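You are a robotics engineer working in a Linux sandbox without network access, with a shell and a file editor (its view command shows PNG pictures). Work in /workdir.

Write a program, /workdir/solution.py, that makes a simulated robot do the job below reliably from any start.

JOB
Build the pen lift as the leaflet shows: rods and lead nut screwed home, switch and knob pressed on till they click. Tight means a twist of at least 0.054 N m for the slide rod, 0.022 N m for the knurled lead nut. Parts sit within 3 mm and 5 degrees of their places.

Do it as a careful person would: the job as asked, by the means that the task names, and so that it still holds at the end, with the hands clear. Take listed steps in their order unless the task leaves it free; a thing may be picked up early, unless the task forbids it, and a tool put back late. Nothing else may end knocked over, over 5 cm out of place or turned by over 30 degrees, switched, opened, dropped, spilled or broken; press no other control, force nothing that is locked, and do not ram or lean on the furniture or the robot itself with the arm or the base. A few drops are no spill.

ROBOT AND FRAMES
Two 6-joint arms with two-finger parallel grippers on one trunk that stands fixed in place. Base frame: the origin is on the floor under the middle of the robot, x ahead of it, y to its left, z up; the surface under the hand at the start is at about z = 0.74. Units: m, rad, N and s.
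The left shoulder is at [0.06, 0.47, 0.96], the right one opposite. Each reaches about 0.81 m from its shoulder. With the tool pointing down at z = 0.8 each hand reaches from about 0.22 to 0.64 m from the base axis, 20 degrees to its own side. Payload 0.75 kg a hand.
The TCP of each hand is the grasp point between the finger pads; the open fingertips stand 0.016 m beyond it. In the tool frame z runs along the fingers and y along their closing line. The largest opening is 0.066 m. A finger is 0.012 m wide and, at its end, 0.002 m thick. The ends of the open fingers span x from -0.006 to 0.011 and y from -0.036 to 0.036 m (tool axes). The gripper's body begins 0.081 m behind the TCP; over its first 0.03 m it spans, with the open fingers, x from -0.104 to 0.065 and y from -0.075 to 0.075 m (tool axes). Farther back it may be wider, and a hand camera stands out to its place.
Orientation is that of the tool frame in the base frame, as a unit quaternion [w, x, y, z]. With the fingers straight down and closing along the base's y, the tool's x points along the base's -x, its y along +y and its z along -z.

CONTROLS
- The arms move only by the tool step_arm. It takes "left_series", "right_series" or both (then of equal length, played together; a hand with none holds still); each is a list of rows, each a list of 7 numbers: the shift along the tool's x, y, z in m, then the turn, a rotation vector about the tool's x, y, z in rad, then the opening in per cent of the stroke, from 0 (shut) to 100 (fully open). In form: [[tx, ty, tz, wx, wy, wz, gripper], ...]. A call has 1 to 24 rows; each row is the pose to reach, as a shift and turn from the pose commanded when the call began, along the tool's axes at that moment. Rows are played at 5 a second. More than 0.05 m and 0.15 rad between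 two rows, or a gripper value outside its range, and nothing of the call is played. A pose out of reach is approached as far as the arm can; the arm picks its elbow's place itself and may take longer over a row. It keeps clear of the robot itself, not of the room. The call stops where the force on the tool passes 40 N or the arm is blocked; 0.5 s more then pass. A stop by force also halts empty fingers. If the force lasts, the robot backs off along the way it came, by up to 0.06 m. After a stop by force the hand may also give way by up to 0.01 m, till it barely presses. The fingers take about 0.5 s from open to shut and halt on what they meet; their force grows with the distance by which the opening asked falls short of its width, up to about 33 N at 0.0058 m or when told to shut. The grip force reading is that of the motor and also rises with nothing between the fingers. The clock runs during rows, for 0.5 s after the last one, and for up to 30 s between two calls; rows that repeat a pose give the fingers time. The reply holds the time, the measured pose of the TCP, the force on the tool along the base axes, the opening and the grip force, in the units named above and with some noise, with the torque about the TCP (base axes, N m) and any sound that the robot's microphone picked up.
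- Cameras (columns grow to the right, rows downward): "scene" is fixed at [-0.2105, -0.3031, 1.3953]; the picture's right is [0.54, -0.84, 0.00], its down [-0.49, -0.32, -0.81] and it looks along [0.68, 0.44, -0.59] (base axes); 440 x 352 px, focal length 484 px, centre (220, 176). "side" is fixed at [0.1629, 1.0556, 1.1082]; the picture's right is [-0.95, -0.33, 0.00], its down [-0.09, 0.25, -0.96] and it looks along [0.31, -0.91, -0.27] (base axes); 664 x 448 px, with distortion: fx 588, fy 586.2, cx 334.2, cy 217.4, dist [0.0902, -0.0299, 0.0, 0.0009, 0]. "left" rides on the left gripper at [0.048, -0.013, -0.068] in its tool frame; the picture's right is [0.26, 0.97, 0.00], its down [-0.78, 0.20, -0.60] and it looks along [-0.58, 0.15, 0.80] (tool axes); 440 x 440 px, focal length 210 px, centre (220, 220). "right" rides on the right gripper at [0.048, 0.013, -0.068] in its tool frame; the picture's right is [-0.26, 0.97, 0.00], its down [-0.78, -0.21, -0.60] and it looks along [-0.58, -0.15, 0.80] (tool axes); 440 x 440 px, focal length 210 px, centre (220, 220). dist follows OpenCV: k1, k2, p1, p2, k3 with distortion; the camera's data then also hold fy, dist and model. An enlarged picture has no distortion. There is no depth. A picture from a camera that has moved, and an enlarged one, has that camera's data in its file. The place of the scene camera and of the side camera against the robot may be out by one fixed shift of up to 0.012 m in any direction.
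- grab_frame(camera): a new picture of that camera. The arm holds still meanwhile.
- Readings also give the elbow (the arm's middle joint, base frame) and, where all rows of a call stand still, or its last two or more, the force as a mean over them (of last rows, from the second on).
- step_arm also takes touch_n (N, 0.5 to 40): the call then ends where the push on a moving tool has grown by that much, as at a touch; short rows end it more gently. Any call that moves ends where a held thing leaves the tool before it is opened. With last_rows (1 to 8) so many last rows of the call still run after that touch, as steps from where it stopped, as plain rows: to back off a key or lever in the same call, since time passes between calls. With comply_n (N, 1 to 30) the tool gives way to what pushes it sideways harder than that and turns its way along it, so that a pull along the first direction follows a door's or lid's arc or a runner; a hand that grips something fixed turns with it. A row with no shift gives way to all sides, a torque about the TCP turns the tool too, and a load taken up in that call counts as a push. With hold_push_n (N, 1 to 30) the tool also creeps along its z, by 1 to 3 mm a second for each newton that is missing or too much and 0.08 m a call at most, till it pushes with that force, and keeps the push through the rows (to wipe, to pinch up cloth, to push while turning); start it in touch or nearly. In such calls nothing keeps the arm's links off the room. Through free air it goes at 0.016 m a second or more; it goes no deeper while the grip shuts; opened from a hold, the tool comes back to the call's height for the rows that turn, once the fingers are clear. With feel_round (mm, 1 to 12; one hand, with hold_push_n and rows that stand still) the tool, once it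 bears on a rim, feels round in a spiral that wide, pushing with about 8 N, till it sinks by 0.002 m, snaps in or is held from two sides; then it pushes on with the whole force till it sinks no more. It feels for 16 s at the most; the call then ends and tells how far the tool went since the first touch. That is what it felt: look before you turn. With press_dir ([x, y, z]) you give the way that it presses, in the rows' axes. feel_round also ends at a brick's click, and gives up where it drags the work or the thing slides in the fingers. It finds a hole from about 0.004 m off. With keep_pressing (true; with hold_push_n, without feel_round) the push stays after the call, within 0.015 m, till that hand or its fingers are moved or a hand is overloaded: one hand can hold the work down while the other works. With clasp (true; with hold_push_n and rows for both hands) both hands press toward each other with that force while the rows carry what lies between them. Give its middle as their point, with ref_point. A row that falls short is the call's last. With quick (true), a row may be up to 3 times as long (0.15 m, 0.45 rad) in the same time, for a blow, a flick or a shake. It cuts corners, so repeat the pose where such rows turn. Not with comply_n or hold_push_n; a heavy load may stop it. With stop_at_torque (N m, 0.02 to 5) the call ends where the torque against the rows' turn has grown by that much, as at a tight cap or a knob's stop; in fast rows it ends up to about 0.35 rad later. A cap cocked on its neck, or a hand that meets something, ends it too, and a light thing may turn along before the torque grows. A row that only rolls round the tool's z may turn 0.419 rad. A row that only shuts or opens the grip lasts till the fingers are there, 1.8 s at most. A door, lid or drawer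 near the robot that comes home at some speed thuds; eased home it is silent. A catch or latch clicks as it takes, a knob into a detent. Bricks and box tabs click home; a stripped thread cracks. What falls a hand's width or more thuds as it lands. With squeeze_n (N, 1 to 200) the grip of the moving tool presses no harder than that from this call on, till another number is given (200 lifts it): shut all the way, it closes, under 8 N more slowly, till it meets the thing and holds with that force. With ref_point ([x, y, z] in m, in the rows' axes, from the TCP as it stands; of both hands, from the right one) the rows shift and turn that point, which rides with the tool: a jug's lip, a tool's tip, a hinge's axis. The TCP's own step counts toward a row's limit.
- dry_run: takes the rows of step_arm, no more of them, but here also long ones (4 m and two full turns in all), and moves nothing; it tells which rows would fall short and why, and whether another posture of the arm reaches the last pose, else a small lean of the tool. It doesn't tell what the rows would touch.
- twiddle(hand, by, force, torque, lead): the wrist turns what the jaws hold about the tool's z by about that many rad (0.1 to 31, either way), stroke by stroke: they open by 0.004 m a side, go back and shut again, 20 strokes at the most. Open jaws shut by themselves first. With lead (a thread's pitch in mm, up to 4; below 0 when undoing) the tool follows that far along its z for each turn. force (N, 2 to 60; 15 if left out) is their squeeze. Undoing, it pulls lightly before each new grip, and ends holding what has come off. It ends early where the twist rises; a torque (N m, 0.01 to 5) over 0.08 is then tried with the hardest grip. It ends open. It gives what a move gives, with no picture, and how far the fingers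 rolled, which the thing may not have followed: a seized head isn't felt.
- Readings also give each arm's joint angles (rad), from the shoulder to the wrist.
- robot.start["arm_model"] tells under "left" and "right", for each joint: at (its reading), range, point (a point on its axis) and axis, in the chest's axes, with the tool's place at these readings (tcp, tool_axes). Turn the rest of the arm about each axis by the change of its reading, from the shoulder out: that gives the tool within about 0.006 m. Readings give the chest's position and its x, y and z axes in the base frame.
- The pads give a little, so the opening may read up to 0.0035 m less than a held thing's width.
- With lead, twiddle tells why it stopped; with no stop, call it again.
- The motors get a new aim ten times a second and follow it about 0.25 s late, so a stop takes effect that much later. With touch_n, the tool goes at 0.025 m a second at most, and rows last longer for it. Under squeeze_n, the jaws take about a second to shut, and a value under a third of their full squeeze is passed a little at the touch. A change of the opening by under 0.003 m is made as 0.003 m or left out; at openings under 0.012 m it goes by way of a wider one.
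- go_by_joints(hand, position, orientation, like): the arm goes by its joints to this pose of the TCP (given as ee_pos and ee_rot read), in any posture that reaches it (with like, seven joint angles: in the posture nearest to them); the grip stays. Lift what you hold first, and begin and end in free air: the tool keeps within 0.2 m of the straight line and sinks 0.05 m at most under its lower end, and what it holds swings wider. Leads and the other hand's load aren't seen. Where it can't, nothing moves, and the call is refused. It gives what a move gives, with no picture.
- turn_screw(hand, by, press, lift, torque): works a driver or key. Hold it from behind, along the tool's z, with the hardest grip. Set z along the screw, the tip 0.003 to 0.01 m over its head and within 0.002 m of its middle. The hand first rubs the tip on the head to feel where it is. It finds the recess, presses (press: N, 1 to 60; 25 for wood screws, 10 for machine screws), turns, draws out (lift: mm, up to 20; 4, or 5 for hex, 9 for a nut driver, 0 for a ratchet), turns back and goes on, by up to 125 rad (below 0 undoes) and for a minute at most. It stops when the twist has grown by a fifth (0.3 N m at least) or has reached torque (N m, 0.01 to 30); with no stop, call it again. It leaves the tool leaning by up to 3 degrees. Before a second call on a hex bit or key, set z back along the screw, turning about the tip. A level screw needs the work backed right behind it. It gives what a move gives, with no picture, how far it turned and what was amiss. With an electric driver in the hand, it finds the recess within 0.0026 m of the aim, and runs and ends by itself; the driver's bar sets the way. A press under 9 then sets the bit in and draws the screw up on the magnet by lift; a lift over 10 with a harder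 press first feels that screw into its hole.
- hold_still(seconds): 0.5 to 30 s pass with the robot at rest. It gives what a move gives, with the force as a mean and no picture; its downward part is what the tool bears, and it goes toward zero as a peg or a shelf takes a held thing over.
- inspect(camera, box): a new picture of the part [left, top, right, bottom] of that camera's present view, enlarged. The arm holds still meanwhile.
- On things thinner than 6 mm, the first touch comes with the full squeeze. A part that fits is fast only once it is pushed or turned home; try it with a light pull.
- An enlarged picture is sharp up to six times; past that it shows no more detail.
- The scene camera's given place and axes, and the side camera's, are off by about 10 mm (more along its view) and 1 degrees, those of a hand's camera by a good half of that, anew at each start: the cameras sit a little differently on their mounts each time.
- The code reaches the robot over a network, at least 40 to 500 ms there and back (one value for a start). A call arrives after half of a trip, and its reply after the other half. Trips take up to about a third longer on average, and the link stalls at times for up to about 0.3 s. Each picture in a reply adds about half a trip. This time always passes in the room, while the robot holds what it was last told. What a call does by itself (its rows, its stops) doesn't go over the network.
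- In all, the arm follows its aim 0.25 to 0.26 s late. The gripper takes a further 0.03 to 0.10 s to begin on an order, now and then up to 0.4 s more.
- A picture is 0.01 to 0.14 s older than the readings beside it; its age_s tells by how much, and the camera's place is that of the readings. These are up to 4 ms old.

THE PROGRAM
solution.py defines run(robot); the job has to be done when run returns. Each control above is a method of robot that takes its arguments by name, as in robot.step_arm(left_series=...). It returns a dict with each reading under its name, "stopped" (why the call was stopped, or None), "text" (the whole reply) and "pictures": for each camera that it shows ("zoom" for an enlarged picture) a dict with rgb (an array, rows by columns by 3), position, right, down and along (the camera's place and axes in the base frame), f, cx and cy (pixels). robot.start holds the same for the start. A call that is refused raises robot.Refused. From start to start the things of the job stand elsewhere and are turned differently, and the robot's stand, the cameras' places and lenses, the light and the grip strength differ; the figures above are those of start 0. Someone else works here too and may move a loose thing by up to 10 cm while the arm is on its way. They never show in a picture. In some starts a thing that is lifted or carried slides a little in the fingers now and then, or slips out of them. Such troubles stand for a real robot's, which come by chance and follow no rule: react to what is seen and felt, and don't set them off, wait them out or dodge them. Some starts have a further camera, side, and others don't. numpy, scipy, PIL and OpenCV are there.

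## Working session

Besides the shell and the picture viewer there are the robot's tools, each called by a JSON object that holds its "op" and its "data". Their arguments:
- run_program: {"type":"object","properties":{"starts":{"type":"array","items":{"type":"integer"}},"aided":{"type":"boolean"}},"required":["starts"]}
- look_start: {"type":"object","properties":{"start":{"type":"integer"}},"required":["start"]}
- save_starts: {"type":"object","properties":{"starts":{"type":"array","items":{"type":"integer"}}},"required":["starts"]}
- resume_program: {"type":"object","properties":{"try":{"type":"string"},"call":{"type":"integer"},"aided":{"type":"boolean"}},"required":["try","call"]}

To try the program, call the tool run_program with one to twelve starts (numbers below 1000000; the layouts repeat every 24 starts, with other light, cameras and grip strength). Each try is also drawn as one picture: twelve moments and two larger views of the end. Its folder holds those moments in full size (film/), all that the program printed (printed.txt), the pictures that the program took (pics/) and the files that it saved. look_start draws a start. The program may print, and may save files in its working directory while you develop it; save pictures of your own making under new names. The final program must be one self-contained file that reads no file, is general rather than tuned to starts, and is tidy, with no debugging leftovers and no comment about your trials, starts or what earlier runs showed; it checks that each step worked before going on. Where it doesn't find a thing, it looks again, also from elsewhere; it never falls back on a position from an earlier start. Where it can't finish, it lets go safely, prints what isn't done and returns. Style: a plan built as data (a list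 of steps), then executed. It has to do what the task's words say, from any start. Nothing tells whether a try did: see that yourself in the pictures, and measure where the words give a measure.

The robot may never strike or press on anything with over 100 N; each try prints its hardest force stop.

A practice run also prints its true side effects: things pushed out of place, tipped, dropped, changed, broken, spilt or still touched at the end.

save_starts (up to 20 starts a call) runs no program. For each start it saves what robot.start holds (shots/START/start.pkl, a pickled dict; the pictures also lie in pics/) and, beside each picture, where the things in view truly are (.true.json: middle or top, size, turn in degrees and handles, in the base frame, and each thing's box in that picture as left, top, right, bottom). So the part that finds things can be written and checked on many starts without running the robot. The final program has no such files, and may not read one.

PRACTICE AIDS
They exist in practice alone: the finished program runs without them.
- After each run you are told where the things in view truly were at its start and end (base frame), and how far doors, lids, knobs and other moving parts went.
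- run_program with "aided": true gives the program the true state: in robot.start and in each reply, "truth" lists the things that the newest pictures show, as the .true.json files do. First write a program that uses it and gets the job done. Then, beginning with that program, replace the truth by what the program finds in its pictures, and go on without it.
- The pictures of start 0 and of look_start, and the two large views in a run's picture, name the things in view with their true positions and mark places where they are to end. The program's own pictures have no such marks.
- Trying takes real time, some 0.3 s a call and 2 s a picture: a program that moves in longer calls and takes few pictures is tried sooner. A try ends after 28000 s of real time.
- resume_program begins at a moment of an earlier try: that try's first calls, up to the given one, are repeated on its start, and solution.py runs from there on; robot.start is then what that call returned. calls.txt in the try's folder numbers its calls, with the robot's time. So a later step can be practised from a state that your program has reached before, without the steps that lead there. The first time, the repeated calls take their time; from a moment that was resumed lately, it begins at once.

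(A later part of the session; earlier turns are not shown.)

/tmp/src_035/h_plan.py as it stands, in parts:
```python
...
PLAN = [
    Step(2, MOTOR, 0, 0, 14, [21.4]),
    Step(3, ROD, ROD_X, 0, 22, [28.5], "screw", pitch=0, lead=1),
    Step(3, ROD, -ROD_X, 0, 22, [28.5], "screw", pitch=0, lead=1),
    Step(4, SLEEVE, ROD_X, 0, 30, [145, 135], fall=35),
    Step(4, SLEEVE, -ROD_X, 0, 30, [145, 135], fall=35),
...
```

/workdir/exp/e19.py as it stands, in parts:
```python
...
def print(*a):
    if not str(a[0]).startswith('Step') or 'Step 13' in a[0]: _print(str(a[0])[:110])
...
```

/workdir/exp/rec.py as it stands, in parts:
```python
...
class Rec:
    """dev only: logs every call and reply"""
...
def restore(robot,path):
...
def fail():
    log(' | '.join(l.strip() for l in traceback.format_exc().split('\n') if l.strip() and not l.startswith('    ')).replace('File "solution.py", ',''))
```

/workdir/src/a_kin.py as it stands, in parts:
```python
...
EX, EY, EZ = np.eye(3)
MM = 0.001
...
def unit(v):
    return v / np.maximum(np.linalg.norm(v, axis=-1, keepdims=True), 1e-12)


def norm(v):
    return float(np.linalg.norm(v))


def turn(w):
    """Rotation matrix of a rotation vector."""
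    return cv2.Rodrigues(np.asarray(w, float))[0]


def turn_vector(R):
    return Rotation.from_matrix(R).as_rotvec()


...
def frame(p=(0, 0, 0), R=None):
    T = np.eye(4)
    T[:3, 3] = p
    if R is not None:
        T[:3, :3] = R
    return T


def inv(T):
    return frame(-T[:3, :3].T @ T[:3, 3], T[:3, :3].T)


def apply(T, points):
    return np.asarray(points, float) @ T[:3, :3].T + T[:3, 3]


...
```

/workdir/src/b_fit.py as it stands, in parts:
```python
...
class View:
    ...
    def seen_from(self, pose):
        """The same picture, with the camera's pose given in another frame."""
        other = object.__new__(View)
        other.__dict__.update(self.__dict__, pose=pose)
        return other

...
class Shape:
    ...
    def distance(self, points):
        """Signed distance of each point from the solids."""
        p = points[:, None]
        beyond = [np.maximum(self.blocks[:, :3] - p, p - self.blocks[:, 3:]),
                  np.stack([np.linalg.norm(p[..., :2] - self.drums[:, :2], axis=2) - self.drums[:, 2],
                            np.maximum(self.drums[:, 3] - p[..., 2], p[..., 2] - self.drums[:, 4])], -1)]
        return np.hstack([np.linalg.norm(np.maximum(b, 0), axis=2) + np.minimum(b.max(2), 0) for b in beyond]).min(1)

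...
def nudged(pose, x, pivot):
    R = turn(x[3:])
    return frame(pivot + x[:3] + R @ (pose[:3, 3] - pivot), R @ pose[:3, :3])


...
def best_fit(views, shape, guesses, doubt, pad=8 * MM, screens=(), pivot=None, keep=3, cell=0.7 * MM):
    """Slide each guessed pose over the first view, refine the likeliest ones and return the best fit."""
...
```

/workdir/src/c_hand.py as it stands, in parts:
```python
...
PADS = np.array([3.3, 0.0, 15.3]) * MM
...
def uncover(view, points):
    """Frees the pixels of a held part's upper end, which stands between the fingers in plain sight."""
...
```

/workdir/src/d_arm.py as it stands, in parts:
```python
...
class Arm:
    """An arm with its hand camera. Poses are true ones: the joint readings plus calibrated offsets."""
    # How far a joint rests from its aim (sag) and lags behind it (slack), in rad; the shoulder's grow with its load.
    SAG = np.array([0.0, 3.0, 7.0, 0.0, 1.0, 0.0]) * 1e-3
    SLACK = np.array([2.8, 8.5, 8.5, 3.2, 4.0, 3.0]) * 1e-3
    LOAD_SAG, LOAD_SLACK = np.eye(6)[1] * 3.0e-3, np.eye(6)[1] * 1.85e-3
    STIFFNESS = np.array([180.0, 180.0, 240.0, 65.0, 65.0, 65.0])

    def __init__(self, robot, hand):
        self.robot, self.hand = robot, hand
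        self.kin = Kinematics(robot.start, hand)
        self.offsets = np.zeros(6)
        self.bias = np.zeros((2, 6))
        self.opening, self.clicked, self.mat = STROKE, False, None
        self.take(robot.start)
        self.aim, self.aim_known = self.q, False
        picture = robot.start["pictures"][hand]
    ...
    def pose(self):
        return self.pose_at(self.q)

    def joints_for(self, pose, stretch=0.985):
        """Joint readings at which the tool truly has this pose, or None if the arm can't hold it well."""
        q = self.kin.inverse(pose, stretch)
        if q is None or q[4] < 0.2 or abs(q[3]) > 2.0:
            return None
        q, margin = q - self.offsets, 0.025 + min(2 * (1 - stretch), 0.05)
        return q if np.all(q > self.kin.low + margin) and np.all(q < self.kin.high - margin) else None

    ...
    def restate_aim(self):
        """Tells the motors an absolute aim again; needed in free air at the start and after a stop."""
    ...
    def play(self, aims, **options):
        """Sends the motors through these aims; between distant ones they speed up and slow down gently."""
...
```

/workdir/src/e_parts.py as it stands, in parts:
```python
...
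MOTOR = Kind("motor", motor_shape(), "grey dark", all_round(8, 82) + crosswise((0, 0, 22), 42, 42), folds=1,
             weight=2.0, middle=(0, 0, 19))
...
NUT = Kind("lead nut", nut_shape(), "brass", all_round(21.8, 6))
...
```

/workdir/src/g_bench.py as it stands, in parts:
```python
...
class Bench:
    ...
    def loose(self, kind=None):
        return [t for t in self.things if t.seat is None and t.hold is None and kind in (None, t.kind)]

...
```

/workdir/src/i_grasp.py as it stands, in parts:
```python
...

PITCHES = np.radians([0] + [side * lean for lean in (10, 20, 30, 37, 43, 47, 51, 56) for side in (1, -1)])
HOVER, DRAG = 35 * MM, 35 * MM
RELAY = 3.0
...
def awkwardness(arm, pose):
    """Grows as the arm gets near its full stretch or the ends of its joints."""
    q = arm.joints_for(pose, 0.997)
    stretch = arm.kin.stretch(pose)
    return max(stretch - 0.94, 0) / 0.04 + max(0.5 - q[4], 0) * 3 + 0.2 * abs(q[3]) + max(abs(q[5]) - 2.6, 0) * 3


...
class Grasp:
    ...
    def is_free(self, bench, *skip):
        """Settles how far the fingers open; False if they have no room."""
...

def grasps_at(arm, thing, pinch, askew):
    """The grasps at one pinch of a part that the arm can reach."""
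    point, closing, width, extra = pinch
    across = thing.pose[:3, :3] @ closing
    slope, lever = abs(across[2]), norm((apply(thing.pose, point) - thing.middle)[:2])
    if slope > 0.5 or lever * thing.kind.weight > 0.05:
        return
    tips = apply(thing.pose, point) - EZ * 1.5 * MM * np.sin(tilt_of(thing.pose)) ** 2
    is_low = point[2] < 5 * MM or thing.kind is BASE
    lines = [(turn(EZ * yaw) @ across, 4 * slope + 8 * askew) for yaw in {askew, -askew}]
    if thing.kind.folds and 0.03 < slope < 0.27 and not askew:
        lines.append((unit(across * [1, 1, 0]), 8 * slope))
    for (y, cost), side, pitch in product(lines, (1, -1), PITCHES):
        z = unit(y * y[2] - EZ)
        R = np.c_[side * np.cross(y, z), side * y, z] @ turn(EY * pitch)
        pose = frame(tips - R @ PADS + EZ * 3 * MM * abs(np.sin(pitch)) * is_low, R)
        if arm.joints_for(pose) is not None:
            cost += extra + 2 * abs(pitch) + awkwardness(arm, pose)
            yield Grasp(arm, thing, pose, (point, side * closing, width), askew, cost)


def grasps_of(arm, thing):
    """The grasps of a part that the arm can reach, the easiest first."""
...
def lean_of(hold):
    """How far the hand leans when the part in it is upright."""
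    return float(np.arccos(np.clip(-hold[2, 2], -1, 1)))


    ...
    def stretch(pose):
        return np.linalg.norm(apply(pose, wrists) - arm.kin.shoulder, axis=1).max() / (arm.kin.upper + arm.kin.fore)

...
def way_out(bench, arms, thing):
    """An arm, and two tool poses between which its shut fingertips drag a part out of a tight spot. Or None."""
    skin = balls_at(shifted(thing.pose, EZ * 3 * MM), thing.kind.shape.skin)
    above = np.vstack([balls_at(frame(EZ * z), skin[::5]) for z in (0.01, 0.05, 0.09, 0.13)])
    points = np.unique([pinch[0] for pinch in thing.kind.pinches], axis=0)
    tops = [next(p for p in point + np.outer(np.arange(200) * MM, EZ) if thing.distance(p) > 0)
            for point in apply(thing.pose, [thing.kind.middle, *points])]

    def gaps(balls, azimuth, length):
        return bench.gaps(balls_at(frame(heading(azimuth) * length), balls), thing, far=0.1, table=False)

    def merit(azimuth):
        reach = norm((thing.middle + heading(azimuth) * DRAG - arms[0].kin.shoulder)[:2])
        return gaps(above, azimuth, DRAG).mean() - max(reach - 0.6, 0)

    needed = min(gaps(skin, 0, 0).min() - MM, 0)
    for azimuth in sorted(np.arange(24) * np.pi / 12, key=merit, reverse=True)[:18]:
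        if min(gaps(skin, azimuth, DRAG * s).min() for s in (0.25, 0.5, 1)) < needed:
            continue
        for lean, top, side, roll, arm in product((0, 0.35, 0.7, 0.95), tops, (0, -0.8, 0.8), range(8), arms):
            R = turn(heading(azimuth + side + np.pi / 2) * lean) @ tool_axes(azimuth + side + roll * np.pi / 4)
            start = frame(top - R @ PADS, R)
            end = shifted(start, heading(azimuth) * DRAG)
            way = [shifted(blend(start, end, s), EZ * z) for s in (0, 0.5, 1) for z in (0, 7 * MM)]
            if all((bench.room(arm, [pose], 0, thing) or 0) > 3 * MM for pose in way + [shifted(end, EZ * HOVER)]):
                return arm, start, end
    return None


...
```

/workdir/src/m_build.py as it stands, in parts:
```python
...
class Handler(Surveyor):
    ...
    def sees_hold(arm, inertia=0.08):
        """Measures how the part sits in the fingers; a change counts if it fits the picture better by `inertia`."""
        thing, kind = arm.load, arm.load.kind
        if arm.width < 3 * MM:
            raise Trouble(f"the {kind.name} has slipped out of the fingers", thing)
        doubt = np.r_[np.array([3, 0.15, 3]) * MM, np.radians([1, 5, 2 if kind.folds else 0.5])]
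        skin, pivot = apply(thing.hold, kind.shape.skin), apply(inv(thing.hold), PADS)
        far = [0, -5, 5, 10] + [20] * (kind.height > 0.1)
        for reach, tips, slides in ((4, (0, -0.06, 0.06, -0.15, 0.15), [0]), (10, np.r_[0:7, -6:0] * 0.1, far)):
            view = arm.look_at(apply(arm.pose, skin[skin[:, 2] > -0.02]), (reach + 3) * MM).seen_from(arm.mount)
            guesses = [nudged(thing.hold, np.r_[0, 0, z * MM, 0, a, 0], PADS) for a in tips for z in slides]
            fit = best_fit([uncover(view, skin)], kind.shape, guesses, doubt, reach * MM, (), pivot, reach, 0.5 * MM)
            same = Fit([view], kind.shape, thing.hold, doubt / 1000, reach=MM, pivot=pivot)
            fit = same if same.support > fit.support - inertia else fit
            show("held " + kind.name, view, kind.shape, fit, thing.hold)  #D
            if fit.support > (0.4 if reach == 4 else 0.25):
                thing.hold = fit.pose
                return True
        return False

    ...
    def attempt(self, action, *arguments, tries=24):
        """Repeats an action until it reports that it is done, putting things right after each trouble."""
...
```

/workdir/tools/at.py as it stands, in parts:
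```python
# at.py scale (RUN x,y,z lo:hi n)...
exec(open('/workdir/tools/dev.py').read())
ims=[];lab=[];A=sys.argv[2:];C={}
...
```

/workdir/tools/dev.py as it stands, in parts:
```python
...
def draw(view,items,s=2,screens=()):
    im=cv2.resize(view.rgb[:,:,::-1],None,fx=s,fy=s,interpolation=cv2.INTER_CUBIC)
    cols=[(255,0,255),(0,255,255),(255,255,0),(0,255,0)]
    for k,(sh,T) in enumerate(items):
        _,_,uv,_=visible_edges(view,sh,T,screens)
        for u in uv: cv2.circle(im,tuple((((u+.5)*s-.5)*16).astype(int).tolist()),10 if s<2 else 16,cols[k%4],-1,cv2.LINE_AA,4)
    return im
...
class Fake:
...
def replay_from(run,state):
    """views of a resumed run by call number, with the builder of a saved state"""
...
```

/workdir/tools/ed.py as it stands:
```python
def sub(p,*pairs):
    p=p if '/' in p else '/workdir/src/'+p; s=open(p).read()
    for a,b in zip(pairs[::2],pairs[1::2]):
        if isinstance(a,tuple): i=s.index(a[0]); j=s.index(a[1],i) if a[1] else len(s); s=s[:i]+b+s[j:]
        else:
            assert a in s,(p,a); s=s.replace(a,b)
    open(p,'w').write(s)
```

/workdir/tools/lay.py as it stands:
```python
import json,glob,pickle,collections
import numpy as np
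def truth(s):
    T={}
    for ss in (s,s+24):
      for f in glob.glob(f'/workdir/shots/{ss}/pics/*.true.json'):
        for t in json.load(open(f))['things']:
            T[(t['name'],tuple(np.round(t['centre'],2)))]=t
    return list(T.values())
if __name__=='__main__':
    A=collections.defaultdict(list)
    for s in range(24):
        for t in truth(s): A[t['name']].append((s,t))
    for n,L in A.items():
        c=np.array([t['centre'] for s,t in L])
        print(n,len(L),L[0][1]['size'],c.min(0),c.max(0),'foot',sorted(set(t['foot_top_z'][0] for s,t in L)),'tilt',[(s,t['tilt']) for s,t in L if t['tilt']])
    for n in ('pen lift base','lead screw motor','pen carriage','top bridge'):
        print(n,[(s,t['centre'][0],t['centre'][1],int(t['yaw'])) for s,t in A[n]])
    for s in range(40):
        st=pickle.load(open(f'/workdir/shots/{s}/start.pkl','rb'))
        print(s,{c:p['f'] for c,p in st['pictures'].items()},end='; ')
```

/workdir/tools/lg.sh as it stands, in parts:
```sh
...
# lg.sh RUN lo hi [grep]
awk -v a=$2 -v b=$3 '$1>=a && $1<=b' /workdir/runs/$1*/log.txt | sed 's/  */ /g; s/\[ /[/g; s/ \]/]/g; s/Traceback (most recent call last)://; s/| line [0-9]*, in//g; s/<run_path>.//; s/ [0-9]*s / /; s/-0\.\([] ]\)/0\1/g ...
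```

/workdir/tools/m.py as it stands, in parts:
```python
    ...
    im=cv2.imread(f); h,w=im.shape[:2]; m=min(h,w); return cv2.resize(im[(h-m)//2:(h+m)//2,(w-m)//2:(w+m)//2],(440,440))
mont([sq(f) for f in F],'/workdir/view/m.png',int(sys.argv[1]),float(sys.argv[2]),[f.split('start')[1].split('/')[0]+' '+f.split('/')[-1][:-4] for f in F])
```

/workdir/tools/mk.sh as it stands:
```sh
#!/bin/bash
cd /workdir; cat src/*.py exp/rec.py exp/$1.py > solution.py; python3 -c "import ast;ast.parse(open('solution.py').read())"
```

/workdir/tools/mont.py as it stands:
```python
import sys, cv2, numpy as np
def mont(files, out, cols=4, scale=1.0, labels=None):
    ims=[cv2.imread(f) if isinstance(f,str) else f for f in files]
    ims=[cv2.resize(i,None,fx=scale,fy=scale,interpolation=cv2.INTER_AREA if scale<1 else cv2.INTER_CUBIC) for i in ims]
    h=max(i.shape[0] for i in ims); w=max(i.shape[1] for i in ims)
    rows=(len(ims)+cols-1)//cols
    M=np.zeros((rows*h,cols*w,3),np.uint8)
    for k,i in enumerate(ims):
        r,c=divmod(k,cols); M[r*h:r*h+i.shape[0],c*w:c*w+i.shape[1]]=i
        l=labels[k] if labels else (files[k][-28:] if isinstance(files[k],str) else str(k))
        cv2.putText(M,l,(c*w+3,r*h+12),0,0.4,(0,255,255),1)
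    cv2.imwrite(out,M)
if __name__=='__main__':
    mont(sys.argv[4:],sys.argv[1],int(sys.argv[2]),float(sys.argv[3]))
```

```bash
cd /workdir && for s in 189 190 192; do echo "== $s"; awk '/SAVED 0/,/SAVED 1 /' runs/041_start$s/log.txt | sed 's/  */ /g; s/\[ /[/g; s/ \]/]/g; s/Traceback.*Trouble/T/' | cut -c1-120; done
```

```text
== 189
153 287s SAVED 0 at call 153 cpu 129 mem 325
153 287s == pick motor left cost 1.31 lean 37.00 tilt 0.00
156 294s hover motor sup 0.59 n 152 [-0.7 1. 0.3] [-0.4 -0.1 -0.1]
161 303s gripped [0.1 -0. 0.4] 7.20 31.40
163 305s held motor sup 0.63 n 272 [1.1 0.2 -1.] [-0.4 -2. 0.5]
163 305s put down 3.44 [580. 370. 739.3]
166 314s held motor sup 0.47 n 273 [0. -0. -0.] [0. 0. 0.]
169 322s == pick motor left cost 0.01 lean 0.00 tilt 0.00
173 331s hover motor sup 0.60 n 403 [1.8 -3.2 -1.4] [-0.3 -0.2 0.4]
179 341s gripped [-0.5 -0.5 -0.6] 7.20 31.70
181 344s held motor sup 0.57 n 266 [0.8 0.2 -0.8] [0. -0.2 0.1]
184 352s held motor sup 0.60 n 268 [0. -0. 0.] [0. 0. -0.]
185 352s whole sup 0.72 n 293 [3.6 1.1 0.1] [-0. 0. -0.2]
186 352s mouth motor sup 0.47 n 82 [-0.2 0. 0.] [0. 0. -0.1]
188 356s over entry [-0.4 -0.2 0.8]
189 358s entered 7.40 [-0. 1.3 -5.7]
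190 360s down [-0.1 0.3 1.1]
195 369s front sup 0.66 n 376 [3.6 0.9 0.1] [-0. -0. -0.2]
196 369s placed motor sup 0.67 n 384 [1.4 0.1 -0.3] [-0.1 -0.8 -0.4]
207 395s label [-8.1 -8.2 -2.8 -7.3]
207 395s == pick motor left cost 0.01 lean 0.00 tilt 0.00
211 412s hover motor sup 0.61 n 374 [2.9 1.4 -0.2] [-0.3 0. -0.3]
215 420s gripped [0.1 -0.1 0.3] 7.20 32.40
217 423s held motor sup 0.63 n 253 [-1. 0. -2.6] [0. -0.6 0.1]
220 432s held motor sup 0.59 n 251 [0. 0. 0.] [-0. 0. -0.]
221 432s whole sup 0.72 n 295 [-0.1 0.3 0.] [-0. -0. -0.]
222 432s mouth motor sup 0.46 n 84 [-0.1 -0. 0.] [0. 0. -0.1]
224 436s over entry [0.2 -0.4 -0.]
225 438s entered 7.40 [-0. 1.1 -4.8]
226 440s down [-0.1 0.3 2.5]
231 449s front sup 0.66 n 387 [0.3 -0.3 0.2] [-0. -0. -0.]
232 449s placed motor sup 0.67 n 384 [0.7 0.2 0.4] [-0. -0.2 -0.4]
243 474s label [-8. 6.2 -3.1 -7.2]
243 474s == pick motor left cost 0.01 lean 0.00 tilt 0.00
246 486s hover motor sup 0.69 n 372 [-0.2 0.3 -0.3] [-0.4 -0.1 -0.3]
250 494s gripped [0.4 0.1 -0.2] 7.20 32.00
252 496s held motor sup 0.61 n 258 [0.5 0.1 -2.6] [0.1 -0.9 0.]
254 501s held motor sup 0.61 n 258 [-0. -0. 0.] [0. 0. 0.]
255 501s whole sup 0.79 n 313 [-0.3 0.8 0.5] [-0. -0. -0.1]
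256 501s mouth motor sup 0.50 n 84 [0.1 0.2 0.] [0. -0. 0.]
257 503s over entry [-0.2 -0.6 -0.1]
258 506s entered 7.40 [-0.5 -1.9 2.6]
259 511s wiggled [0.8 -1. 2.8]
260 516s wiggled [-1.6 0.7 -2.5]
260 516s T: the motor does not go in
265 526s held motor sup 0.64 n 260 [-1. 0.3 1.2] [-0.2 0.8 -0.7]
266 526s whole sup 0.80 n 314 [-0.5 0.7 0.2] [-0. -0. -0.1]
267 526s mouth motor sup 0.50 n 84 [0. 0.1 0.] [0. -0. 0.]
268 529s over entry [-0.2 0. -0.1]
269 531s entered 7.40 [-0.1 -0.7 0.3]
270 536s wiggled [-1.4 0.1 -5.1]
271 538s down [-1.1 0. 1.]
277 552s front sup 0.65 n 383 [0.1 0.1 0.2] [-0. -0. 0.]
278 552s placed motor sup 0.65 n 384 [1.4 0.1 0.4] [0. -0.2 -0.5]
278 552s SAVED 1 at call 278 cpu 146 mem 325
== 190
126 215s SAVED 0 at call 126 cpu 137 mem 325
126 215s == pick motor left cost 0.02 lean 0.00 tilt 0.00
129 222s hover motor sup 0.65 n 411 [-0.2 -0.1 -1.4] [-0.2 -0.1 0.]
133 229s gripped [-0.3 0. -1.] 7.20 33.20
135 232s held motor sup 0.60 n 280 [0. -0. 0.5] [0.1 -1.6 -0.3]
137 236s held motor sup 0.59 n 283 [-0. -0. -0.] [-0. -0. -0.]
138 236s whole sup 0.83 n 319 [-0.4 0.6 0.4] [-0. 0. -0.]
139 236s mouth motor sup 0.48 n 108 [-0.1 -0.1 0.] [0. -0. -0.2]
140 238s over entry [0.3 0.1 0.9]
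141 240s entered 7.40 [1.3 -0.8 0.4]
142 246s wiggled [1.5 -1.5 0.7]
143 251s wiggled [1.3 -0.5 0.6]
143 251s T: the motor does not go in
148 260s held motor sup 0.47 n 284 [4.7 -0. 0.6] [-0.1 -2.7 7.]
149 260s whole sup 0.81 n 312 [-0.4 0.3 0.5] [-0. 0. -0.]
150 260s mouth motor sup 0.59 n 100 [-0.1 -0.1 0.] [0. 0. -0.1]
154 267s over entry [-0.3 0.4 0.2]
155 269s entered 7.40 [0.9 -0.9 -0.8]
156 274s wiggled [1.4 -0.1 -0.9]
157 280s wiggled [0.6 -0.8 -1.3]
157 280s T: the motor does not go in
162 289s held motor sup 0.47 n 302 [-5.1 -0.2 0.5] [-0.1 8.6 2.9]
163 289s whole sup 0.83 n 300 [-0.3 0.5 0.6] [-0. 0. -0.]
164 289s mouth motor sup 0.53 n 86 [1.8 0.2 0.] [-0. 0. -0.]
170 299s over entry [-0.1 -0.7 1.]
171 302s entered 7.40 [1.4 -1.4 -0.4]
172 307s wiggled [-1.1 -0.1 -1.4]
173 312s wiggled [-1.2 -0.3 -6.3]
174 313s down [-1.2 -0.3 0.1]
179 323s front sup 0.65 n 418 [0.4 0.3 0.3] [-0. -0. -0.]
180 323s placed motor sup 0.71 n 384 [1.5 -0.2 0.1] [0. -1. -0.6]
180 323s SAVED 1 at call 180 cpu 141 mem 325
== 192
142 303s SAVED 0 at call 142 cpu 126 mem 319
142 303s == pick motor left cost 0.73 lean 20.00 tilt 0.00
145 309s hover motor sup 0.73 n 349 [-3.2 -0.4 -0.3] [-0. -0.3 -0.2]
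150 320s gripped [0.2 0.5 -0.3] 7.30 32.40
152 322s held motor sup 0.67 n 345 [0.5 0.2 0.1] [-0.5 -1.6 0.4]
154 329s held motor sup 0.69 n 343 [-2.1 0.2 -1.9] [0.8 3.5 -0.2]
155 329s whole sup 0.78 n 272 [-0.6 0.6 0.8] [-0. 0. 0.1]
156 329s mouth motor sup 0.63 n 67 [0.1 0. -0.] [-0. -0. -0.1]
158 334s over entry [-0.2 -0.1 0.8]
159 336s entered 7.40 [3. -1.7 2.5]
160 342s wiggled [1.2 -0.5 2.1]
161 348s wiggled [1.7 0.2 2.5]
161 348s T: the motor does not go in
166 358s held motor sup 0.45 n 311 [-0.2 0.1 -0.2] [1.6 -1.6 3.8]
167 358s whole sup 0.71 n 248 [-0.5 0.5 0.7] [-0. 0. 0.1]
168 358s mouth motor sup 0.52 n 85 [0.1 0.3 -0.] [-0. -0. 0.1]
171 365s over entry [-0.2 -0.4 -0.3]
172 368s entered 7.40 [2.9 -1.5 2.9]
173 373s wiggled [1.2 -1.1 3.2]
174 379s wiggled [1. -2.5 3.5]
174 379s T: the motor does not go in
179 390s held motor sup 0.45 n 308 [-0. 0.1 -0.1] [1.9 -0.9 4.7]
180 390s whole sup 0.72 n 263 [-0.4 0.5 0.8] [-0. 0. 0.1]
181 390s mouth motor sup 0.50 n 87 [0.1 0.3 -0.] [-0. -0. -0.]
183 395s over entry [0.2 -0.2 1.1]
184 397s entered 7.40 [3.2 -1.5 3.1]
185 403s wiggled [-0.1 -0.6 2.3]
186 409s wiggled [0.2 -0.9 2.2]
186 409s T: the motor does not go in
189 416s put down 3.11 [590. 490. 739.1]
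191 420s held motor sup 0.67 n 305 [1. 0. 1.5] [0.8 -3.4 4.7]
197 435s front sup 0.69 n 495 [0.3 0.2 0.3] [-0. 0. -0.]
197 435s == pick motor left cost 0.01 lean 0.00 tilt 0.00
200 443s hover motor sup 0.66 n 404 [-0.6 -0.9 0.] [-0.1 -0.2 0.4]
204 451s gripped [0.7 -0.2 -0.5] 7.30 33.30
206 454s held motor sup 0.67 n 271 [-0.5 0.2 -1.1] [0.1 -0.2 0.3]
208 460s held motor sup 0.63 n 273 [0. 0. 0.] [-0. 0. -0.]
209 460s whole sup 0.81 n 326 [-0.5 0.5 1.] [-0. 0. -0.1]
210 460s mouth motor sup 0.61 n 121 [-0.1 -0.1 0.] [0. -0. 0.]
213 468s over entry [0.4 0.4 0.5]
214 471s entered 7.40 [-0.2 0.5 -2.8]
215 472s down [0.1 0.6 0.5]
220 483s front sup 0.69 n 402 [-0. 0.1 0.3] [-0. -0. -0.]
221 483s placed motor sup 0.71 n 384 [0.9 -0.9 -0.] [-0.3 -0.8 -0.7]
221 483s SAVED 1 at call 221 cpu 132 mem 319
```

```bash
cd /workdir && sed -n '/^class Fit/,$p' src/b_fit.py; sed -n '/def distance/,/^$/p' src/b_fit.py
```

```text
class Fit:
    """Pulls a shape's edges onto the edges in some views, from a guess with a known spread."""

    def __init__(self, views, shape, guess, doubt, start=None, reach=2 * MM, screens=(), pivot=None):
        pose = guess if start is None else start
        local = shape.points.mean(0) if pivot is None else pivot
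        prior = np.diag(1 / doubt ** 2)
        self.pose, self.support, self.count, self.information = pose, 0.0, 0, np.zeros((6, 6))
        self.pivot, self.surprise = apply(pose, local), 0.0
        finest = min(max(v.depth(apply(pose, local)), 0.03) / v.f for v in views)
        levels = max(2, int(np.ceil(np.log2(max(reach / finest, 1.0)))) + 2)
        for level in range(levels):
            centre = apply(pose, local)
            off = np.r_[centre - apply(guess, local), turn_vector(pose[:3, :3] @ guess[:3, :3].T)]
            looks = [self._look(v, shape, pose, centre, reach / 2 ** level, screens) for v in views]
            looks = [look for look in looks if look]
            if not looks:
                self.support = 0.0
                return
            x = np.zeros(6)
            for _ in range(4):
                H, g, weights = np.zeros((6, 6)), np.zeros(6), []
                for rows, offsets, strengths, sigma in looks:
                    w = strengths * np.exp(-0.5 * ((offsets - (rows @ x)[:, None]) / sigma) ** 2)
                    best = np.arange(len(w)), w.argmax(1)
                    weighted = rows.T * w[best] / sigma ** 2
                    H += weighted @ rows
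                    g += weighted @ offsets[best]
                    weights.append(w[best])
                x = np.linalg.solve(H + prior, g - prior @ off)
            pose = nudged(pose, x, centre)
        weights = np.concatenate(weights)
        self.pose, self.pivot, self.information = pose, apply(pose, local), H
        self.surprise = np.sum((self.pivot - apply(guess, local)) ** 2) / doubt[:3].max() ** 2
        self.support, self.count = float(weights.mean()), len(weights)

    def weight(self, error):
        """What the fit tells of the pose, if the camera's own pose is out by this spread."""
        return self.information @ np.linalg.inv(4 * np.eye(6) + np.diag(error ** 2) @ self.information)

    @staticmethod
    def _look(view, shape, pose, centre, reach, screens):
        _, points, uv, normals = visible_edges(view, shape, pose, screens)
        if len(points) < 5:
            return None
        sigma = float(np.clip(reach * view.f / np.median(view.depth(points)), 1.0, 16.0))
        return (edge_rows(view, points, normals, centre), *view.edges_across(uv, normals, int(2 * sigma) + 2), sigma)


class EdgeMap:
    """Edge strength by direction in a shrunken picture, for sliding outlines over it."""
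    BINS = 8

    def __init__(self, view, scale, pad):
        self.view, self.scale, self.pad = view, min(scale, 1.0), int(pad * min(scale, 1.0)) + 1
        image = cv2.resize(view.smooth, None, fx=self.scale, fy=self.scale, interpolation=cv2.INTER_AREA)
        gx, gy = cv2.Sobel(image, -1, 1, 0) / 8, cv2.Sobel(image, -1, 0, 1) / 8
        xx, xy, yy = (cv2.transform(p, np.ones((1, 3))) for p in (gx * gx, gx * gy, gy * gy))
        total = xx + yy + 1e-6
        free = cv2.resize(view.free.astype(np.uint8), total.shape[::-1], interpolation=cv2.INTER_NEAREST)
        strength = total / (total + (4 + 0.04 * image[..., 1]) ** 2)
        self.maps = []
        for a in np.arange(self.BINS) * np.pi / self.BINS:
            c, s = float(np.cos(a)), float(np.sin(a))
            share = (c * c * xx + 2 * c * s * xy + s * s * yy) / total
            layer = np.where(free, strength * share * share * share, np.float32(0.15))
            layer = 0.5 * (layer + cv2.dilate(layer, np.ones((3, 3), np.uint8)))
            self.maps.append(np.pad(layer, self.pad + 1))

    def scores(self, uv, normals, most=150):
        """How well these edge points are borne out, for each shift within the pad."""
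        side = 2 * self.pad + 1
        pick = np.linspace(0, len(uv) - 1, min(most, len(uv))).astype(int)
        bins = np.round(np.arctan2(normals[pick, 1], normals[pick, 0]) / np.pi * self.BINS).astype(int) % self.BINS
        total = np.zeros((side, side), np.float32)
        for (u, v), b in zip((((uv[pick] + 0.5) * self.scale).astype(int) + 1).tolist(), bins.tolist()):
            total += self.maps[b][v:v + side, u:u + side]
        return total / max(len(pick), 10)

    def slide(self, shape, pose, screens=()):
        """The best score of the shape's outline within the pad, and the pose shifted there."""
        view = self.view
        _, points, uv, normals = visible_edges(view, shape, pose, screens)
        if len(uv) < 10:
            return 0.0, pose
        _, best, _, where = cv2.minMaxLoc(self.scores(uv, normals))
        middle, eye = points.mean(0), view.pose[:3, 3]
        aim = view.ray(view.project(middle) + (np.array(where) - self.pad) / self.scale)
        return best, shifted(pose, eye + unit(aim) * norm(middle - eye) - middle)


def best_fit(views, shape, guesses, doubt, pad=8 * MM, screens=(), pivot=None, keep=3, cell=0.7 * MM):
    """Slide each guessed pose over the first view, refine the likeliest ones and return the best fit."""
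    view = views[0]
    pixel = max(view.depth(apply(guesses[0], shape.points.mean(0) if pivot is None else pivot)), 0.05) / view.f
    edges = EdgeMap(view, pixel / cell, pad / pixel)
    starts = sorted(((*edges.slide(shape, guess, screens), guess) for guess in guesses), key=lambda s: -s[0])
    fits = [Fit(views, shape, guess, doubt, start, 2 * cell, screens, pivot)
            for _, start, guess in starts[:keep] + [(0, guesses[0], guesses[0])]]
    return max(fits, key=lambda fit: (fit.support - min(0.01 * fit.surprise, 0.1)) * min(fit.count, 30))


def joint_fit(views, shape, pose, screens=()):
    """The pose that views with slightly wrong camera places agree on, and the evidence for it."""
    for reach in (1.5 * MM, 0.8 * MM, 0.8 * MM):
        fits = [Fit([view], shape, pose, spread(1.5, 3 * reach / MM), reach=reach, screens=screens) for view in views]
        pivot = apply(pose, shape.points.mean(0))
        weights = [fit.support * fit.weight(spread(1, 0.5)) for fit in fits]
        pull = sum(weight @ np.r_[fit.pivot - pivot, turn_vector(fit.pose[:3, :3] @ pose[:3, :3].T)]
                   for weight, fit in zip(weights, fits))
        pose = nudged(pose, np.linalg.solve(sum(weights) + np.diag(spread(5, 10) ** -2), pull), pivot)
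    return pose, sum(fit.count * (fit.support - 0.25) for fit in fits)
    def distance(self, points):
        """Signed distance of each point from the solids."""
        p = points[:, None]
        beyond = [np.maximum(self.blocks[:, :3] - p, p - self.blocks[:, 3:]),
                  np.stack([np.linalg.norm(p[..., :2] - self.drums[:, :2], axis=2) - self.drums[:, 2],
                            np.maximum(self.drums[:, 3] - p[..., 2], p[..., 2] - self.drums[:, 4])], -1)]
        return np.hstack([np.linalg.norm(np.maximum(b, 0), axis=2) + np.minimum(b.max(2), 0) for b in beyond]).min(1)
```

```bash
cd /workdir && cat > /tmp/t2.py <<'E'
exec(open('/workdir/tools/dev.py').read())
Fake.Refused=KeyError
def fits(run):
    f=open(f'/workdir/runs/{run}/fits.pkl','rb'); L=[]
    while True:
        try: L.append(pickle.load(f))
        except Exception: return L
ims=[]
for run,ns in (('041_start192',(154,166,179,191)),('041_start190',(137,148,162)),('041_start189',(254,265))):
    B,V=replay_from(run,run+'/state_0'); F={x[0]:x for x in fits(run) if x[1].startswith('held')}
    for n in ns:
        arm=B.left; view=V[n].seen_from(arm.mount); hold=F[n][3]
        doubt = np.r_[np.array([3, 0.15, 3]) * MM, np.radians([1, 5, 2])]
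        skin, pivot = apply(hold, MOTOR.shape.skin), apply(inv(hold), PADS)
        for spins in ((0,),(0,-0.1,0.1,-0.2,0.2,-0.3,0.3)):
            t0=time.time()
            guesses=[nudged(hold@frame(R=turn(EZ*s)),np.r_[0,0,0,0,a,0],PADS) for a in (0,-.06,.06,-.15,.15) for s in spins]
            fit=best_fit([uncover(view,skin)],MOTOR.shape,guesses,doubt,4*MM,(),pivot,4,0.5*MM)
            print(run,n,len(spins),round(fit.support,2),np.degrees(turn_vector((inv(hold)@fit.pose)[:3,:3])),round(time.time()-t0,2))
        ims.append(draw(view,[(MOTOR.shape,fit.pose)],1))
cv2.imwrite('view/m.png',np.vstack([np.hstack([cv2.resize(i,(400,400)) for i in ims[k:k+3]]) for k in (0,3,6)]))
E
python3 /tmp/t2.py
```

```text
041_start192 154 1 0.69 [-3.42  1.06 -0.13] 0.06
041_start192 154 7 0.69 [-3.42  1.06 -0.13] 0.08
041_start192 166 1 0.45 [ 1.33 -0.83 -4.17] 0.06
041_start192 166 7 0.68 [ 1.29 -0.77 -9.96] 0.07
041_start192 179 1 0.45 [ 0.82 -0.54 -5.04] 0.07
041_start192 179 7 0.68 [  0.38  -0.44 -11.25] 0.09
041_start192 191 1 0.66 [ 3.33 -0.44 -4.75] 0.07
041_start192 191 7 0.68 [ 3.42 -0.45 -4.86] 0.09
041_start190 137 1 0.64 [-2.81  1.52 -0.17] 0.06
041_start190 137 7 0.64 [-2.81  1.52 -0.17] 0.08
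041_start190 148 1 0.44 [ 2.12 -1.45 -6.38] 0.06
041_start190 148 7 0.66 [-2.48  1.11 -8.82] 0.08
041_start190 162 1 0.46 [-7.84  3.32 -2.71] 0.07
041_start190 162 7 0.65 [-9.05  3.37 -7.12] 0.09
041_start189 254 1 0.63 [ 0.12  0.13 -0.11] 0.07
041_start189 254 7 0.63 [ 0.12  0.13 -0.11] 0.09
041_start189 265 1 0.64 [ 0.78 -0.21  0.67] 0.06
041_start189 265 7 0.63 [ 0.41 -0.34  0.91] 0.09
```

```bash
cd /workdir && cp -r src /tmp/src_041 && cat > /tmp/p.py <<'E'
import sys; sys.path.insert(0,'/workdir/tools')
from ed import sub
sub('src/m_build.py',
'''        far = [0, -5, 5, 10] + [20] * (kind.height > 0.1)
''','''        far = [0, -5, 5, 10] + [20] * (kind.height > 0.1)
        holds = [thing.hold @ frame(R=turn(EZ * a)) for a in (np.r_[0:4, -3:0] * 0.1 if kind is MOTOR else [0])]
''',
'''            guesses = [nudged(thing.hold, np.r_[0, 0, z * MM, 0, a, 0], PADS) for a in tips for z in slides]
''','''            guesses = [nudged(hold, np.r_[0, 0, z * MM, 0, a, 0], PADS) for hold, a, z in product(holds, tips, slides)]
''')
sub('src/i_grasp.py',
'''def grasps_at(arm, thing, pinch, askew):''','''def grasps_at(arm, thing, pinch, askew):''',
'''    for (y, cost), side, pitch in product(lines, (1, -1), PITCHES):
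''','''    is_far = 0.71 < norm((tips - arm.kin.shoulder)[:2]) < 0.75
    pitches = np.radians(np.r_[LEANS, np.arange(44.5, 55) if is_far else []])
    for (y, cost), side, pitch in product(lines, (1, -1), np.outer(pitches, [1, -1]).flat[1:]):
''',
'''PITCHES = np.radians([0] + [side * lean for lean in (10, 20, 30, 37, 43, 47, 51, 56) for side in (1, -1)])
''','''LEANS = 0, 10, 20, 30, 37, 43, 47, 51, 56
''')
E
cat tools/ed.py; grep -n PITCHES src/*.py; python3 /tmp/p.py; cat > /tmp/t1.py <<'E'
exec(open('/workdir/tools/dev.py').read())
class F(Fake): Refused=KeyError
B=restore(F(None),'/workdir/runs/041_start199/state_8.pkl'); b=B.bench
t=b.loose(NUT)[0]; a=B.arms[1]; d=unit(np.array([0.688,-0.103,0])-a.kin.shoulder*[1,1,0])
for r in (0.715,0.72,0.724,0.727,0.73,0.735,0.74,0.745,0.75,0.76):
    t.pose[:2,3]=(a.kin.shoulder+d*r)[:2]
    G=grasps_of(a,t); t0=time.time(); w=way_out(b,B.arms,t)
    print(r,len(G),[(round(g.cost,1),round(np.degrees(lean_of(g.hold)),1),g.is_free(b)) for g in G[:4]],w and (np.degrees(np.arccos(-w[1][2,2])),(w[2]-w[1])[:2,3]/MM),round(time.time()-t0,1))
E
python3 /tmp/t1.py
```

```text
def sub(p,*pairs):
    p=p if '/' in p else '/workdir/src/'+p; s=open(p).read()
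    for a,b in zip(pairs[::2],pairs[1::2]):
        if isinstance(a,tuple): i=s.index(a[0]); j=s.index(a[1],i) if a[1] else len(s); s=s[:i]+b+s[j:]
        else:
            assert a in s,(p,a); s=s.replace(a,b)
    open(p,'w').write(s)
src/i_grasp.py:5:PITCHES = np.radians([0] + [side * lean for lean in (10, 20, 30, 37, 43, 47, 51, 56) for side in (1, -1)])
src/i_grasp.py:103:    for (y, cost), side, pitch in product(lines, (1, -1), PITCHES):
0.715 63 [(np.float64(1.9), np.float64(43.0), True), (np.float64(1.9), np.float64(44.5), False), (np.float64(1.9), np.float64(44.5), True), (np.float64(1.9), np.float64(43.0), True)] (np.float64(40.10704565915762), array([-30.31,  17.5 ])) 0.1
0.72 45 [(np.float64(2.1), np.float64(46.5), False), (np.float64(2.1), np.float64(44.5), True), (np.float64(2.1), np.float64(47.0), False), (np.float64(2.1), np.float64(47.5), False)] (np.float64(40.10704565915762), array([-33.81,   9.06])) 0.1
0.724 15 [(np.float64(2.3), np.float64(46.5), True), (np.float64(2.3), np.float64(47.0), True), (np.float64(2.3), np.float64(47.5), True), (np.float64(2.4), np.float64(48.5), True)] (np.float64(54.43099053742821), array([-24.75, -24.75])) 1.8
0.727 2 [(np.float64(2.5), np.float64(49.5), True), (np.float64(2.6), np.float64(50.5), True)] (np.float64(54.43099053742821), array([-24.75, -24.75])) 1.8
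0.73 0 [] (np.float64(54.43099053742821), array([-24.75, -24.75])) 1.8
0.735 0 [] None 3.0
0.74 0 [] None 3.0
0.745 0 [] None 3.3
0.75 0 [] None 3.4
0.76 0 [] None 3.4
```

```bash
cd /workdir && cat > exp/e21.py <<'E'
def run(robot):
    R=Rec(robot); a=Arm(R,'right'); a.restate_aim()
    q=a.q.copy(); q[0]=a.kin.side*0.5
    q[1:]=[1.0,0.5,0,0.6,0]; a.play([q])
    for v in (1.12,1.15,1.17,1.18,1.19,1.2,1.21,1.218):
        q[1]=v
        try: a.play([q.copy()]*3)
        except Trouble as e: print(str(e)[:150]); break
        print(v,np.round(a.q[1],4),a.reply['right_joint angles'][1],a.reply['right_ft_force'])
E
tools/mk.sh e21
```

```text
(no output)
```

{"op": "resume_program", "data": {"try": "041_start199", "call": 0}}

```text
refused: call: 1 to 879 in that try
```

{"op": "resume_program", "data": {"try": "041_start199", "call": 1}}

```text
start 199: the program crashed; ended at 2 s after 0 calls; force stops 0; side effects: none; picture: runs/042_start199/film.png
truly, at the start (base frame, m): pen lift base middle [0.49, 0.181, 0.755], turned -83.0 degrees; lead screw motor middle [0.604, 0.54, 0.817], turned -116.0 degrees; pen carriage middle [0.362, 0.417, 0.759], turned 73.0 degrees; stop sleeve middle [0.596, 0.231, 0.757], turned -43.0 degrees; linear bearing middle [0.558, -0.062, 0.763], turned -101.0 degrees; rubber bumper middle [0.59, 0.026, 0.745], turned 101.0 degrees; stop sleeve middle [0.437, 0.427, 0.766], turned -91.0 degrees; linear bearing middle [0.599, 0.089, 0.754], turned 109.0 degrees; rubber bumper middle [0.47, -0.05, 0.754], turned -90.0 degrees; top bridge middle [0.386, 0.01, 0.762], turned 113.0 degrees; red-sealed bearing middle [0.47, -0.106, 0.758], turned -90.0 degrees; plotter pen middle [0.44, 0.34, 0.803], turned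 -91.0 degrees; copper pen weight middle [0.659, -0.169, 0.747], turned -77.0 degrees; slide rod middle [0.505, 0.406, 0.81], turned -91.0 degrees; slide rod middle [0.504, 0.341, 0.81], turned -91.0 degrees; knurled lead nut middle [0.617, -0.12, 0.748], turned -111.0 degrees
truly, at the end (base frame, m): pen lift base middle [0.49, 0.181, 0.755], turned -83.0 degrees; lead screw motor middle [0.604, 0.54, 0.817], turned -116.0 degrees; pen carriage middle [0.362, 0.417, 0.759], turned 73.0 degrees; stop sleeve middle [0.596, 0.231, 0.757], turned -43.0 degrees; linear bearing middle [0.558, -0.062, 0.763], turned -101.0 degrees; rubber bumper middle [0.59, 0.026, 0.745], turned 101.0 degrees; stop sleeve middle [0.437, 0.427, 0.766], turned -91.0 degrees; linear bearing middle [0.599, 0.089, 0.754], turned 109.0 degrees; rubber bumper middle [0.47, -0.05, 0.754], turned -90.0 degrees; top bridge middle [0.386, 0.01, 0.762], turned 113.0 degrees; red-sealed bearing middle [0.47, -0.106, 0.758], turned -90.0 degrees; plotter pen middle [0.44, 0.34, 0.803], turned -91.0 degrees; copper pen weight middle [0.659, -0.169, 0.747], turned -77.0 degrees; slide rod middle [0.505, 0.406, 0.81], turned -91.0 degrees; slide rod middle [0.504, 0.341, 0.81], turned -91.0 degrees; knurled lead nut middle [0.617, -0.12, 0.748], turned -111.0 degrees
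Traceback (most recent call last):
  File "solution.py", line 2774, in run
    R=Rec(robot); a=Arm(R,'right'); a.restate_aim()
                    ~~~^^^^^^^^^^^
  File "solution.py", line 617, in __init__
    picture = robot.start["pictures"][hand]
              ~~~~~~~~~~~~~~~~~~~~~~~^^^^^^
KeyError: 'right'
```

{"op": "run_program", "data": {"starts": [199], "aided": true}}

```text
start 199: the program ran to its end; ended at 17 s after 10 calls; force stops 0; side effects: none; picture: runs/043_start199/film.png
truly, at the start (base frame, m): pen lift base middle [0.49, 0.181, 0.755], turned -83.0 degrees; lead screw motor middle [0.604, 0.54, 0.817], turned -116.0 degrees; pen carriage middle [0.362, 0.417, 0.759], turned 73.0 degrees; stop sleeve middle [0.596, 0.231, 0.757], turned -43.0 degrees; linear bearing middle [0.558, -0.062, 0.763], turned -101.0 degrees; rubber bumper middle [0.59, 0.026, 0.745], turned 101.0 degrees; stop sleeve middle [0.437, 0.427, 0.766], turned -91.0 degrees; linear bearing middle [0.599, 0.089, 0.754], turned 109.0 degrees; rubber bumper middle [0.47, -0.05, 0.754], turned -90.0 degrees; top bridge middle [0.386, 0.01, 0.762], turned 113.0 degrees; red-sealed bearing middle [0.47, -0.106, 0.758], turned -90.0 degrees; plotter pen middle [0.44, 0.34, 0.803], turned -91.0 degrees; copper pen weight middle [0.659, -0.169, 0.747], turned -77.0 degrees; slide rod middle [0.505, 0.406, 0.81], turned -91.0 degrees; slide rod middle [0.504, 0.341, 0.81], turned -91.0 degrees; knurled lead nut middle [0.617, -0.12, 0.748], turned -111.0 degrees
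truly, at the end (base frame, m): pen lift base middle [0.49, 0.181, 0.755], turned -83.0 degrees; lead screw motor middle [0.604, 0.54, 0.817], turned -116.0 degrees; pen carriage middle [0.362, 0.417, 0.759], turned 73.0 degrees; stop sleeve middle [0.596, 0.231, 0.757], turned -43.0 degrees; linear bearing middle [0.558, -0.062, 0.763], turned -101.0 degrees; rubber bumper middle [0.59, 0.026, 0.745], turned 101.0 degrees; stop sleeve middle [0.437, 0.427, 0.766], turned -91.0 degrees; linear bearing middle [0.599, 0.089, 0.754], turned 109.0 degrees; rubber bumper middle [0.47, -0.05, 0.754], turned -90.0 degrees; top bridge middle [0.386, 0.01, 0.762], turned 113.0 degrees; red-sealed bearing middle [0.47, -0.106, 0.758], turned -90.0 degrees; plotter pen middle [0.44, 0.34, 0.803], turned -91.0 degrees; copper pen weight middle [0.659, -0.169, 0.747], turned -77.0 degrees; slide rod middle [0.505, 0.406, 0.81], turned -91.0 degrees; slide rod middle [0.504, 0.341, 0.81], turned -91.0 degrees; knurled lead nut middle [0.617, -0.12, 0.748], turned -111.0 degrees
1.12 1.1284 1.129 [-2.3, -0.5, 4.3]
1.15 1.1605 1.162 [-9.0, -3.8, 2.1]
1.17 1.1767 1.178 [6.2, 3.0, 4.0]
1.18 1.1881 1.19 [-16.7, -8.7, 3.1]
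1.19 1.1907 1.192 [5.2, 2.8, 4.4]
1.2 1.2131 1.213 [-16.5, -9.9, 2.9]
1.21 1.2197 1.22 [-9.0, -4.7, 4.7]
1.218 1.2188 1.222 [-6.5, -3.9, 2.9]
```

```bash
cd /workdir && cat > /tmp/p.py <<'E'
import sys; sys.path.insert(0,'/workdir/tools')
from ed import sub
sub('src/d_arm.py',
'''q, margin = q - self.offsets, 0.025 + min(2 * (1 - stretch), 0.05)''','''q, margin = q - self.offsets, self.MARGIN + min(2 * (1 - stretch), 0.05)''',
'''65.0, 65.0, 65.0])
''','''65.0, 65.0, 65.0])
    MARGIN = np.array([25, 3, 25, 25, 25, 25]) * 1e-3
''')
sub('src/i_grasp.py',
'''    stretch = arm.kin.stretch(pose)
    return max(stretch - 0.94, 0) / 0.04 + max(0.5 - q[4], 0) * 3 + 0.2 * abs(q[3]) + max(abs(q[5]) - 2.6, 0) * 3
''','''    beyond = [arm.kin.stretch(pose) - 0.94, q[1] + 0.06 - arm.kin.high[1], abs(q[3]), 0.5 - q[4], abs(q[5]) - 2.6]
    return np.maximum(beyond, 0) @ [25, 50, 0.2, 3, 3]
''',
'''np.arange(44.5, 55) if is_far''','''np.arange(44.5, 56) if is_far''',
'''    tops = [next(p for p in point + np.outer(np.arange(200) * MM, EZ) if thing.distance(p) > 0)
            for point in apply(thing.pose, [thing.kind.middle, *points])]
''','''    inward = min((arm.kin.shoulder - thing.middle for arm in arms), key=norm) * [1, 1, 0]
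    tops = [next(p for p in point + np.outer(np.arange(200) * MM, EZ) if thing.distance(p) > 0)
            for point in apply(thing.pose, [thing.kind.middle, *points])]
    leans = [0, 0.35, 0.7, 0.95]
    if norm(inward) > FAR:
        tops, leans = tops + [tops[0] + unit(inward) * 5 * MM], np.arange(0.7, 1, 0.03)
''',
'''product((0, 0.35, 0.7, 0.95), tops,''','''product(leans, tops,''',
'''is_far = 0.71 < norm((tips - arm.kin.shoulder)[:2]) < 0.75''','''is_far = FAR < norm((tips - arm.kin.shoulder)[:2]) < FAR + 0.04''',
'''HOVER, DRAG = 35 * MM, 35 * MM''','''HOVER, DRAG, FAR = 35 * MM, 35 * MM, 0.71''')
E
python3 /tmp/p.py; python3 /tmp/t1.py | sed 's/np.float64//g'
```

```text
0.715 71 [((1.9), (43.0), True), ((1.9), (44.5), False), ((1.9), (44.5), True), ((1.9), (43.0), True)] ((40.10704565915762), array([-30.31,  17.5 ])) 0.1
0.72 67 [((2.1), (44.5), True), ((2.1), (47.0), False), ((2.1), (47.5), False), ((2.1), (45.5), True)] ((40.10704565915762), array([-33.81,   9.06])) 0.1
0.724 52 [((2.3), (47.0), True), ((2.3), (47.5), True), ((2.4), (48.5), True), ((2.4), (46.5), True)] ((40.10704565915762), array([-33.81,   9.06])) 0.1
0.727 38 [((2.5), (49.5), True), ((2.6), (50.5), True), ((2.7), (48.5), True), ((3.0), (47.5), True)] ((40.10704565915762), array([-33.81,   9.06])) 0.1
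0.73 12 [((3.1), (50.5), True), ((3.3), (49.5), True), ((3.5), (48.5), True), ((3.8), (47.5), True)] ((41.8259190445501), array([-33.81,   9.06])) 0.1
0.735 0 [] ((43.544792429942575), array([-33.81,   9.06])) 0.2
0.74 0 [] ((46.98253920072752), array([-33.81,   9.06])) 0.3
0.745 0 [] None 11.6
0.75 0 [] None 11.7
0.76 0 [] None 11.7
```

```bash
cd /workdir && cat exp/e20.py
```

```text
def run(robot):
    robot=Rec(robot); s=int(os.getcwd().split('start')[-1])
    first,last={152:(5,7),143:(2,4)}[s]
    try:
        B=restore(robot,f'/workdir/runs/036_start{s}/state_{first}.pkl'); b=B.bench
        if s==152:
            a=B.left; a.aim_known=False; a.opening=0.0; t=b.loose(CARRIAGE)[0]; t.pose=frame([.43,.41,.75]); B.recover(Trouble('x',t))
        for step in PLAN[first:last]:
            B.attempt(B.fit_part,step,tries=14); print('done',step.kind.name)
    except Exception: fail(); print('CRASH',traceback.format_exc()[-300:])
```

```bash
cd /workdir && cat > exp/e22.py <<'E'
RUN,SPAN='041',{199:(8,9)}
def run(robot):
    robot=Rec(robot); s=int(os.getcwd().split('start')[-1])
    first,last=SPAN[s]
    try:
        B=restore(robot,f'/workdir/runs/{RUN}_start{s}/state_{first}.pkl'); b=B.bench
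        for step in PLAN[first:last]:
            B.attempt(B.fit_part,step,tries=10); print('done',step.kind.name)
    except Exception: fail(); print('CRASH',traceback.format_exc()[-300:])
E
tools/mk.sh e22
```

```text
(no output)
```

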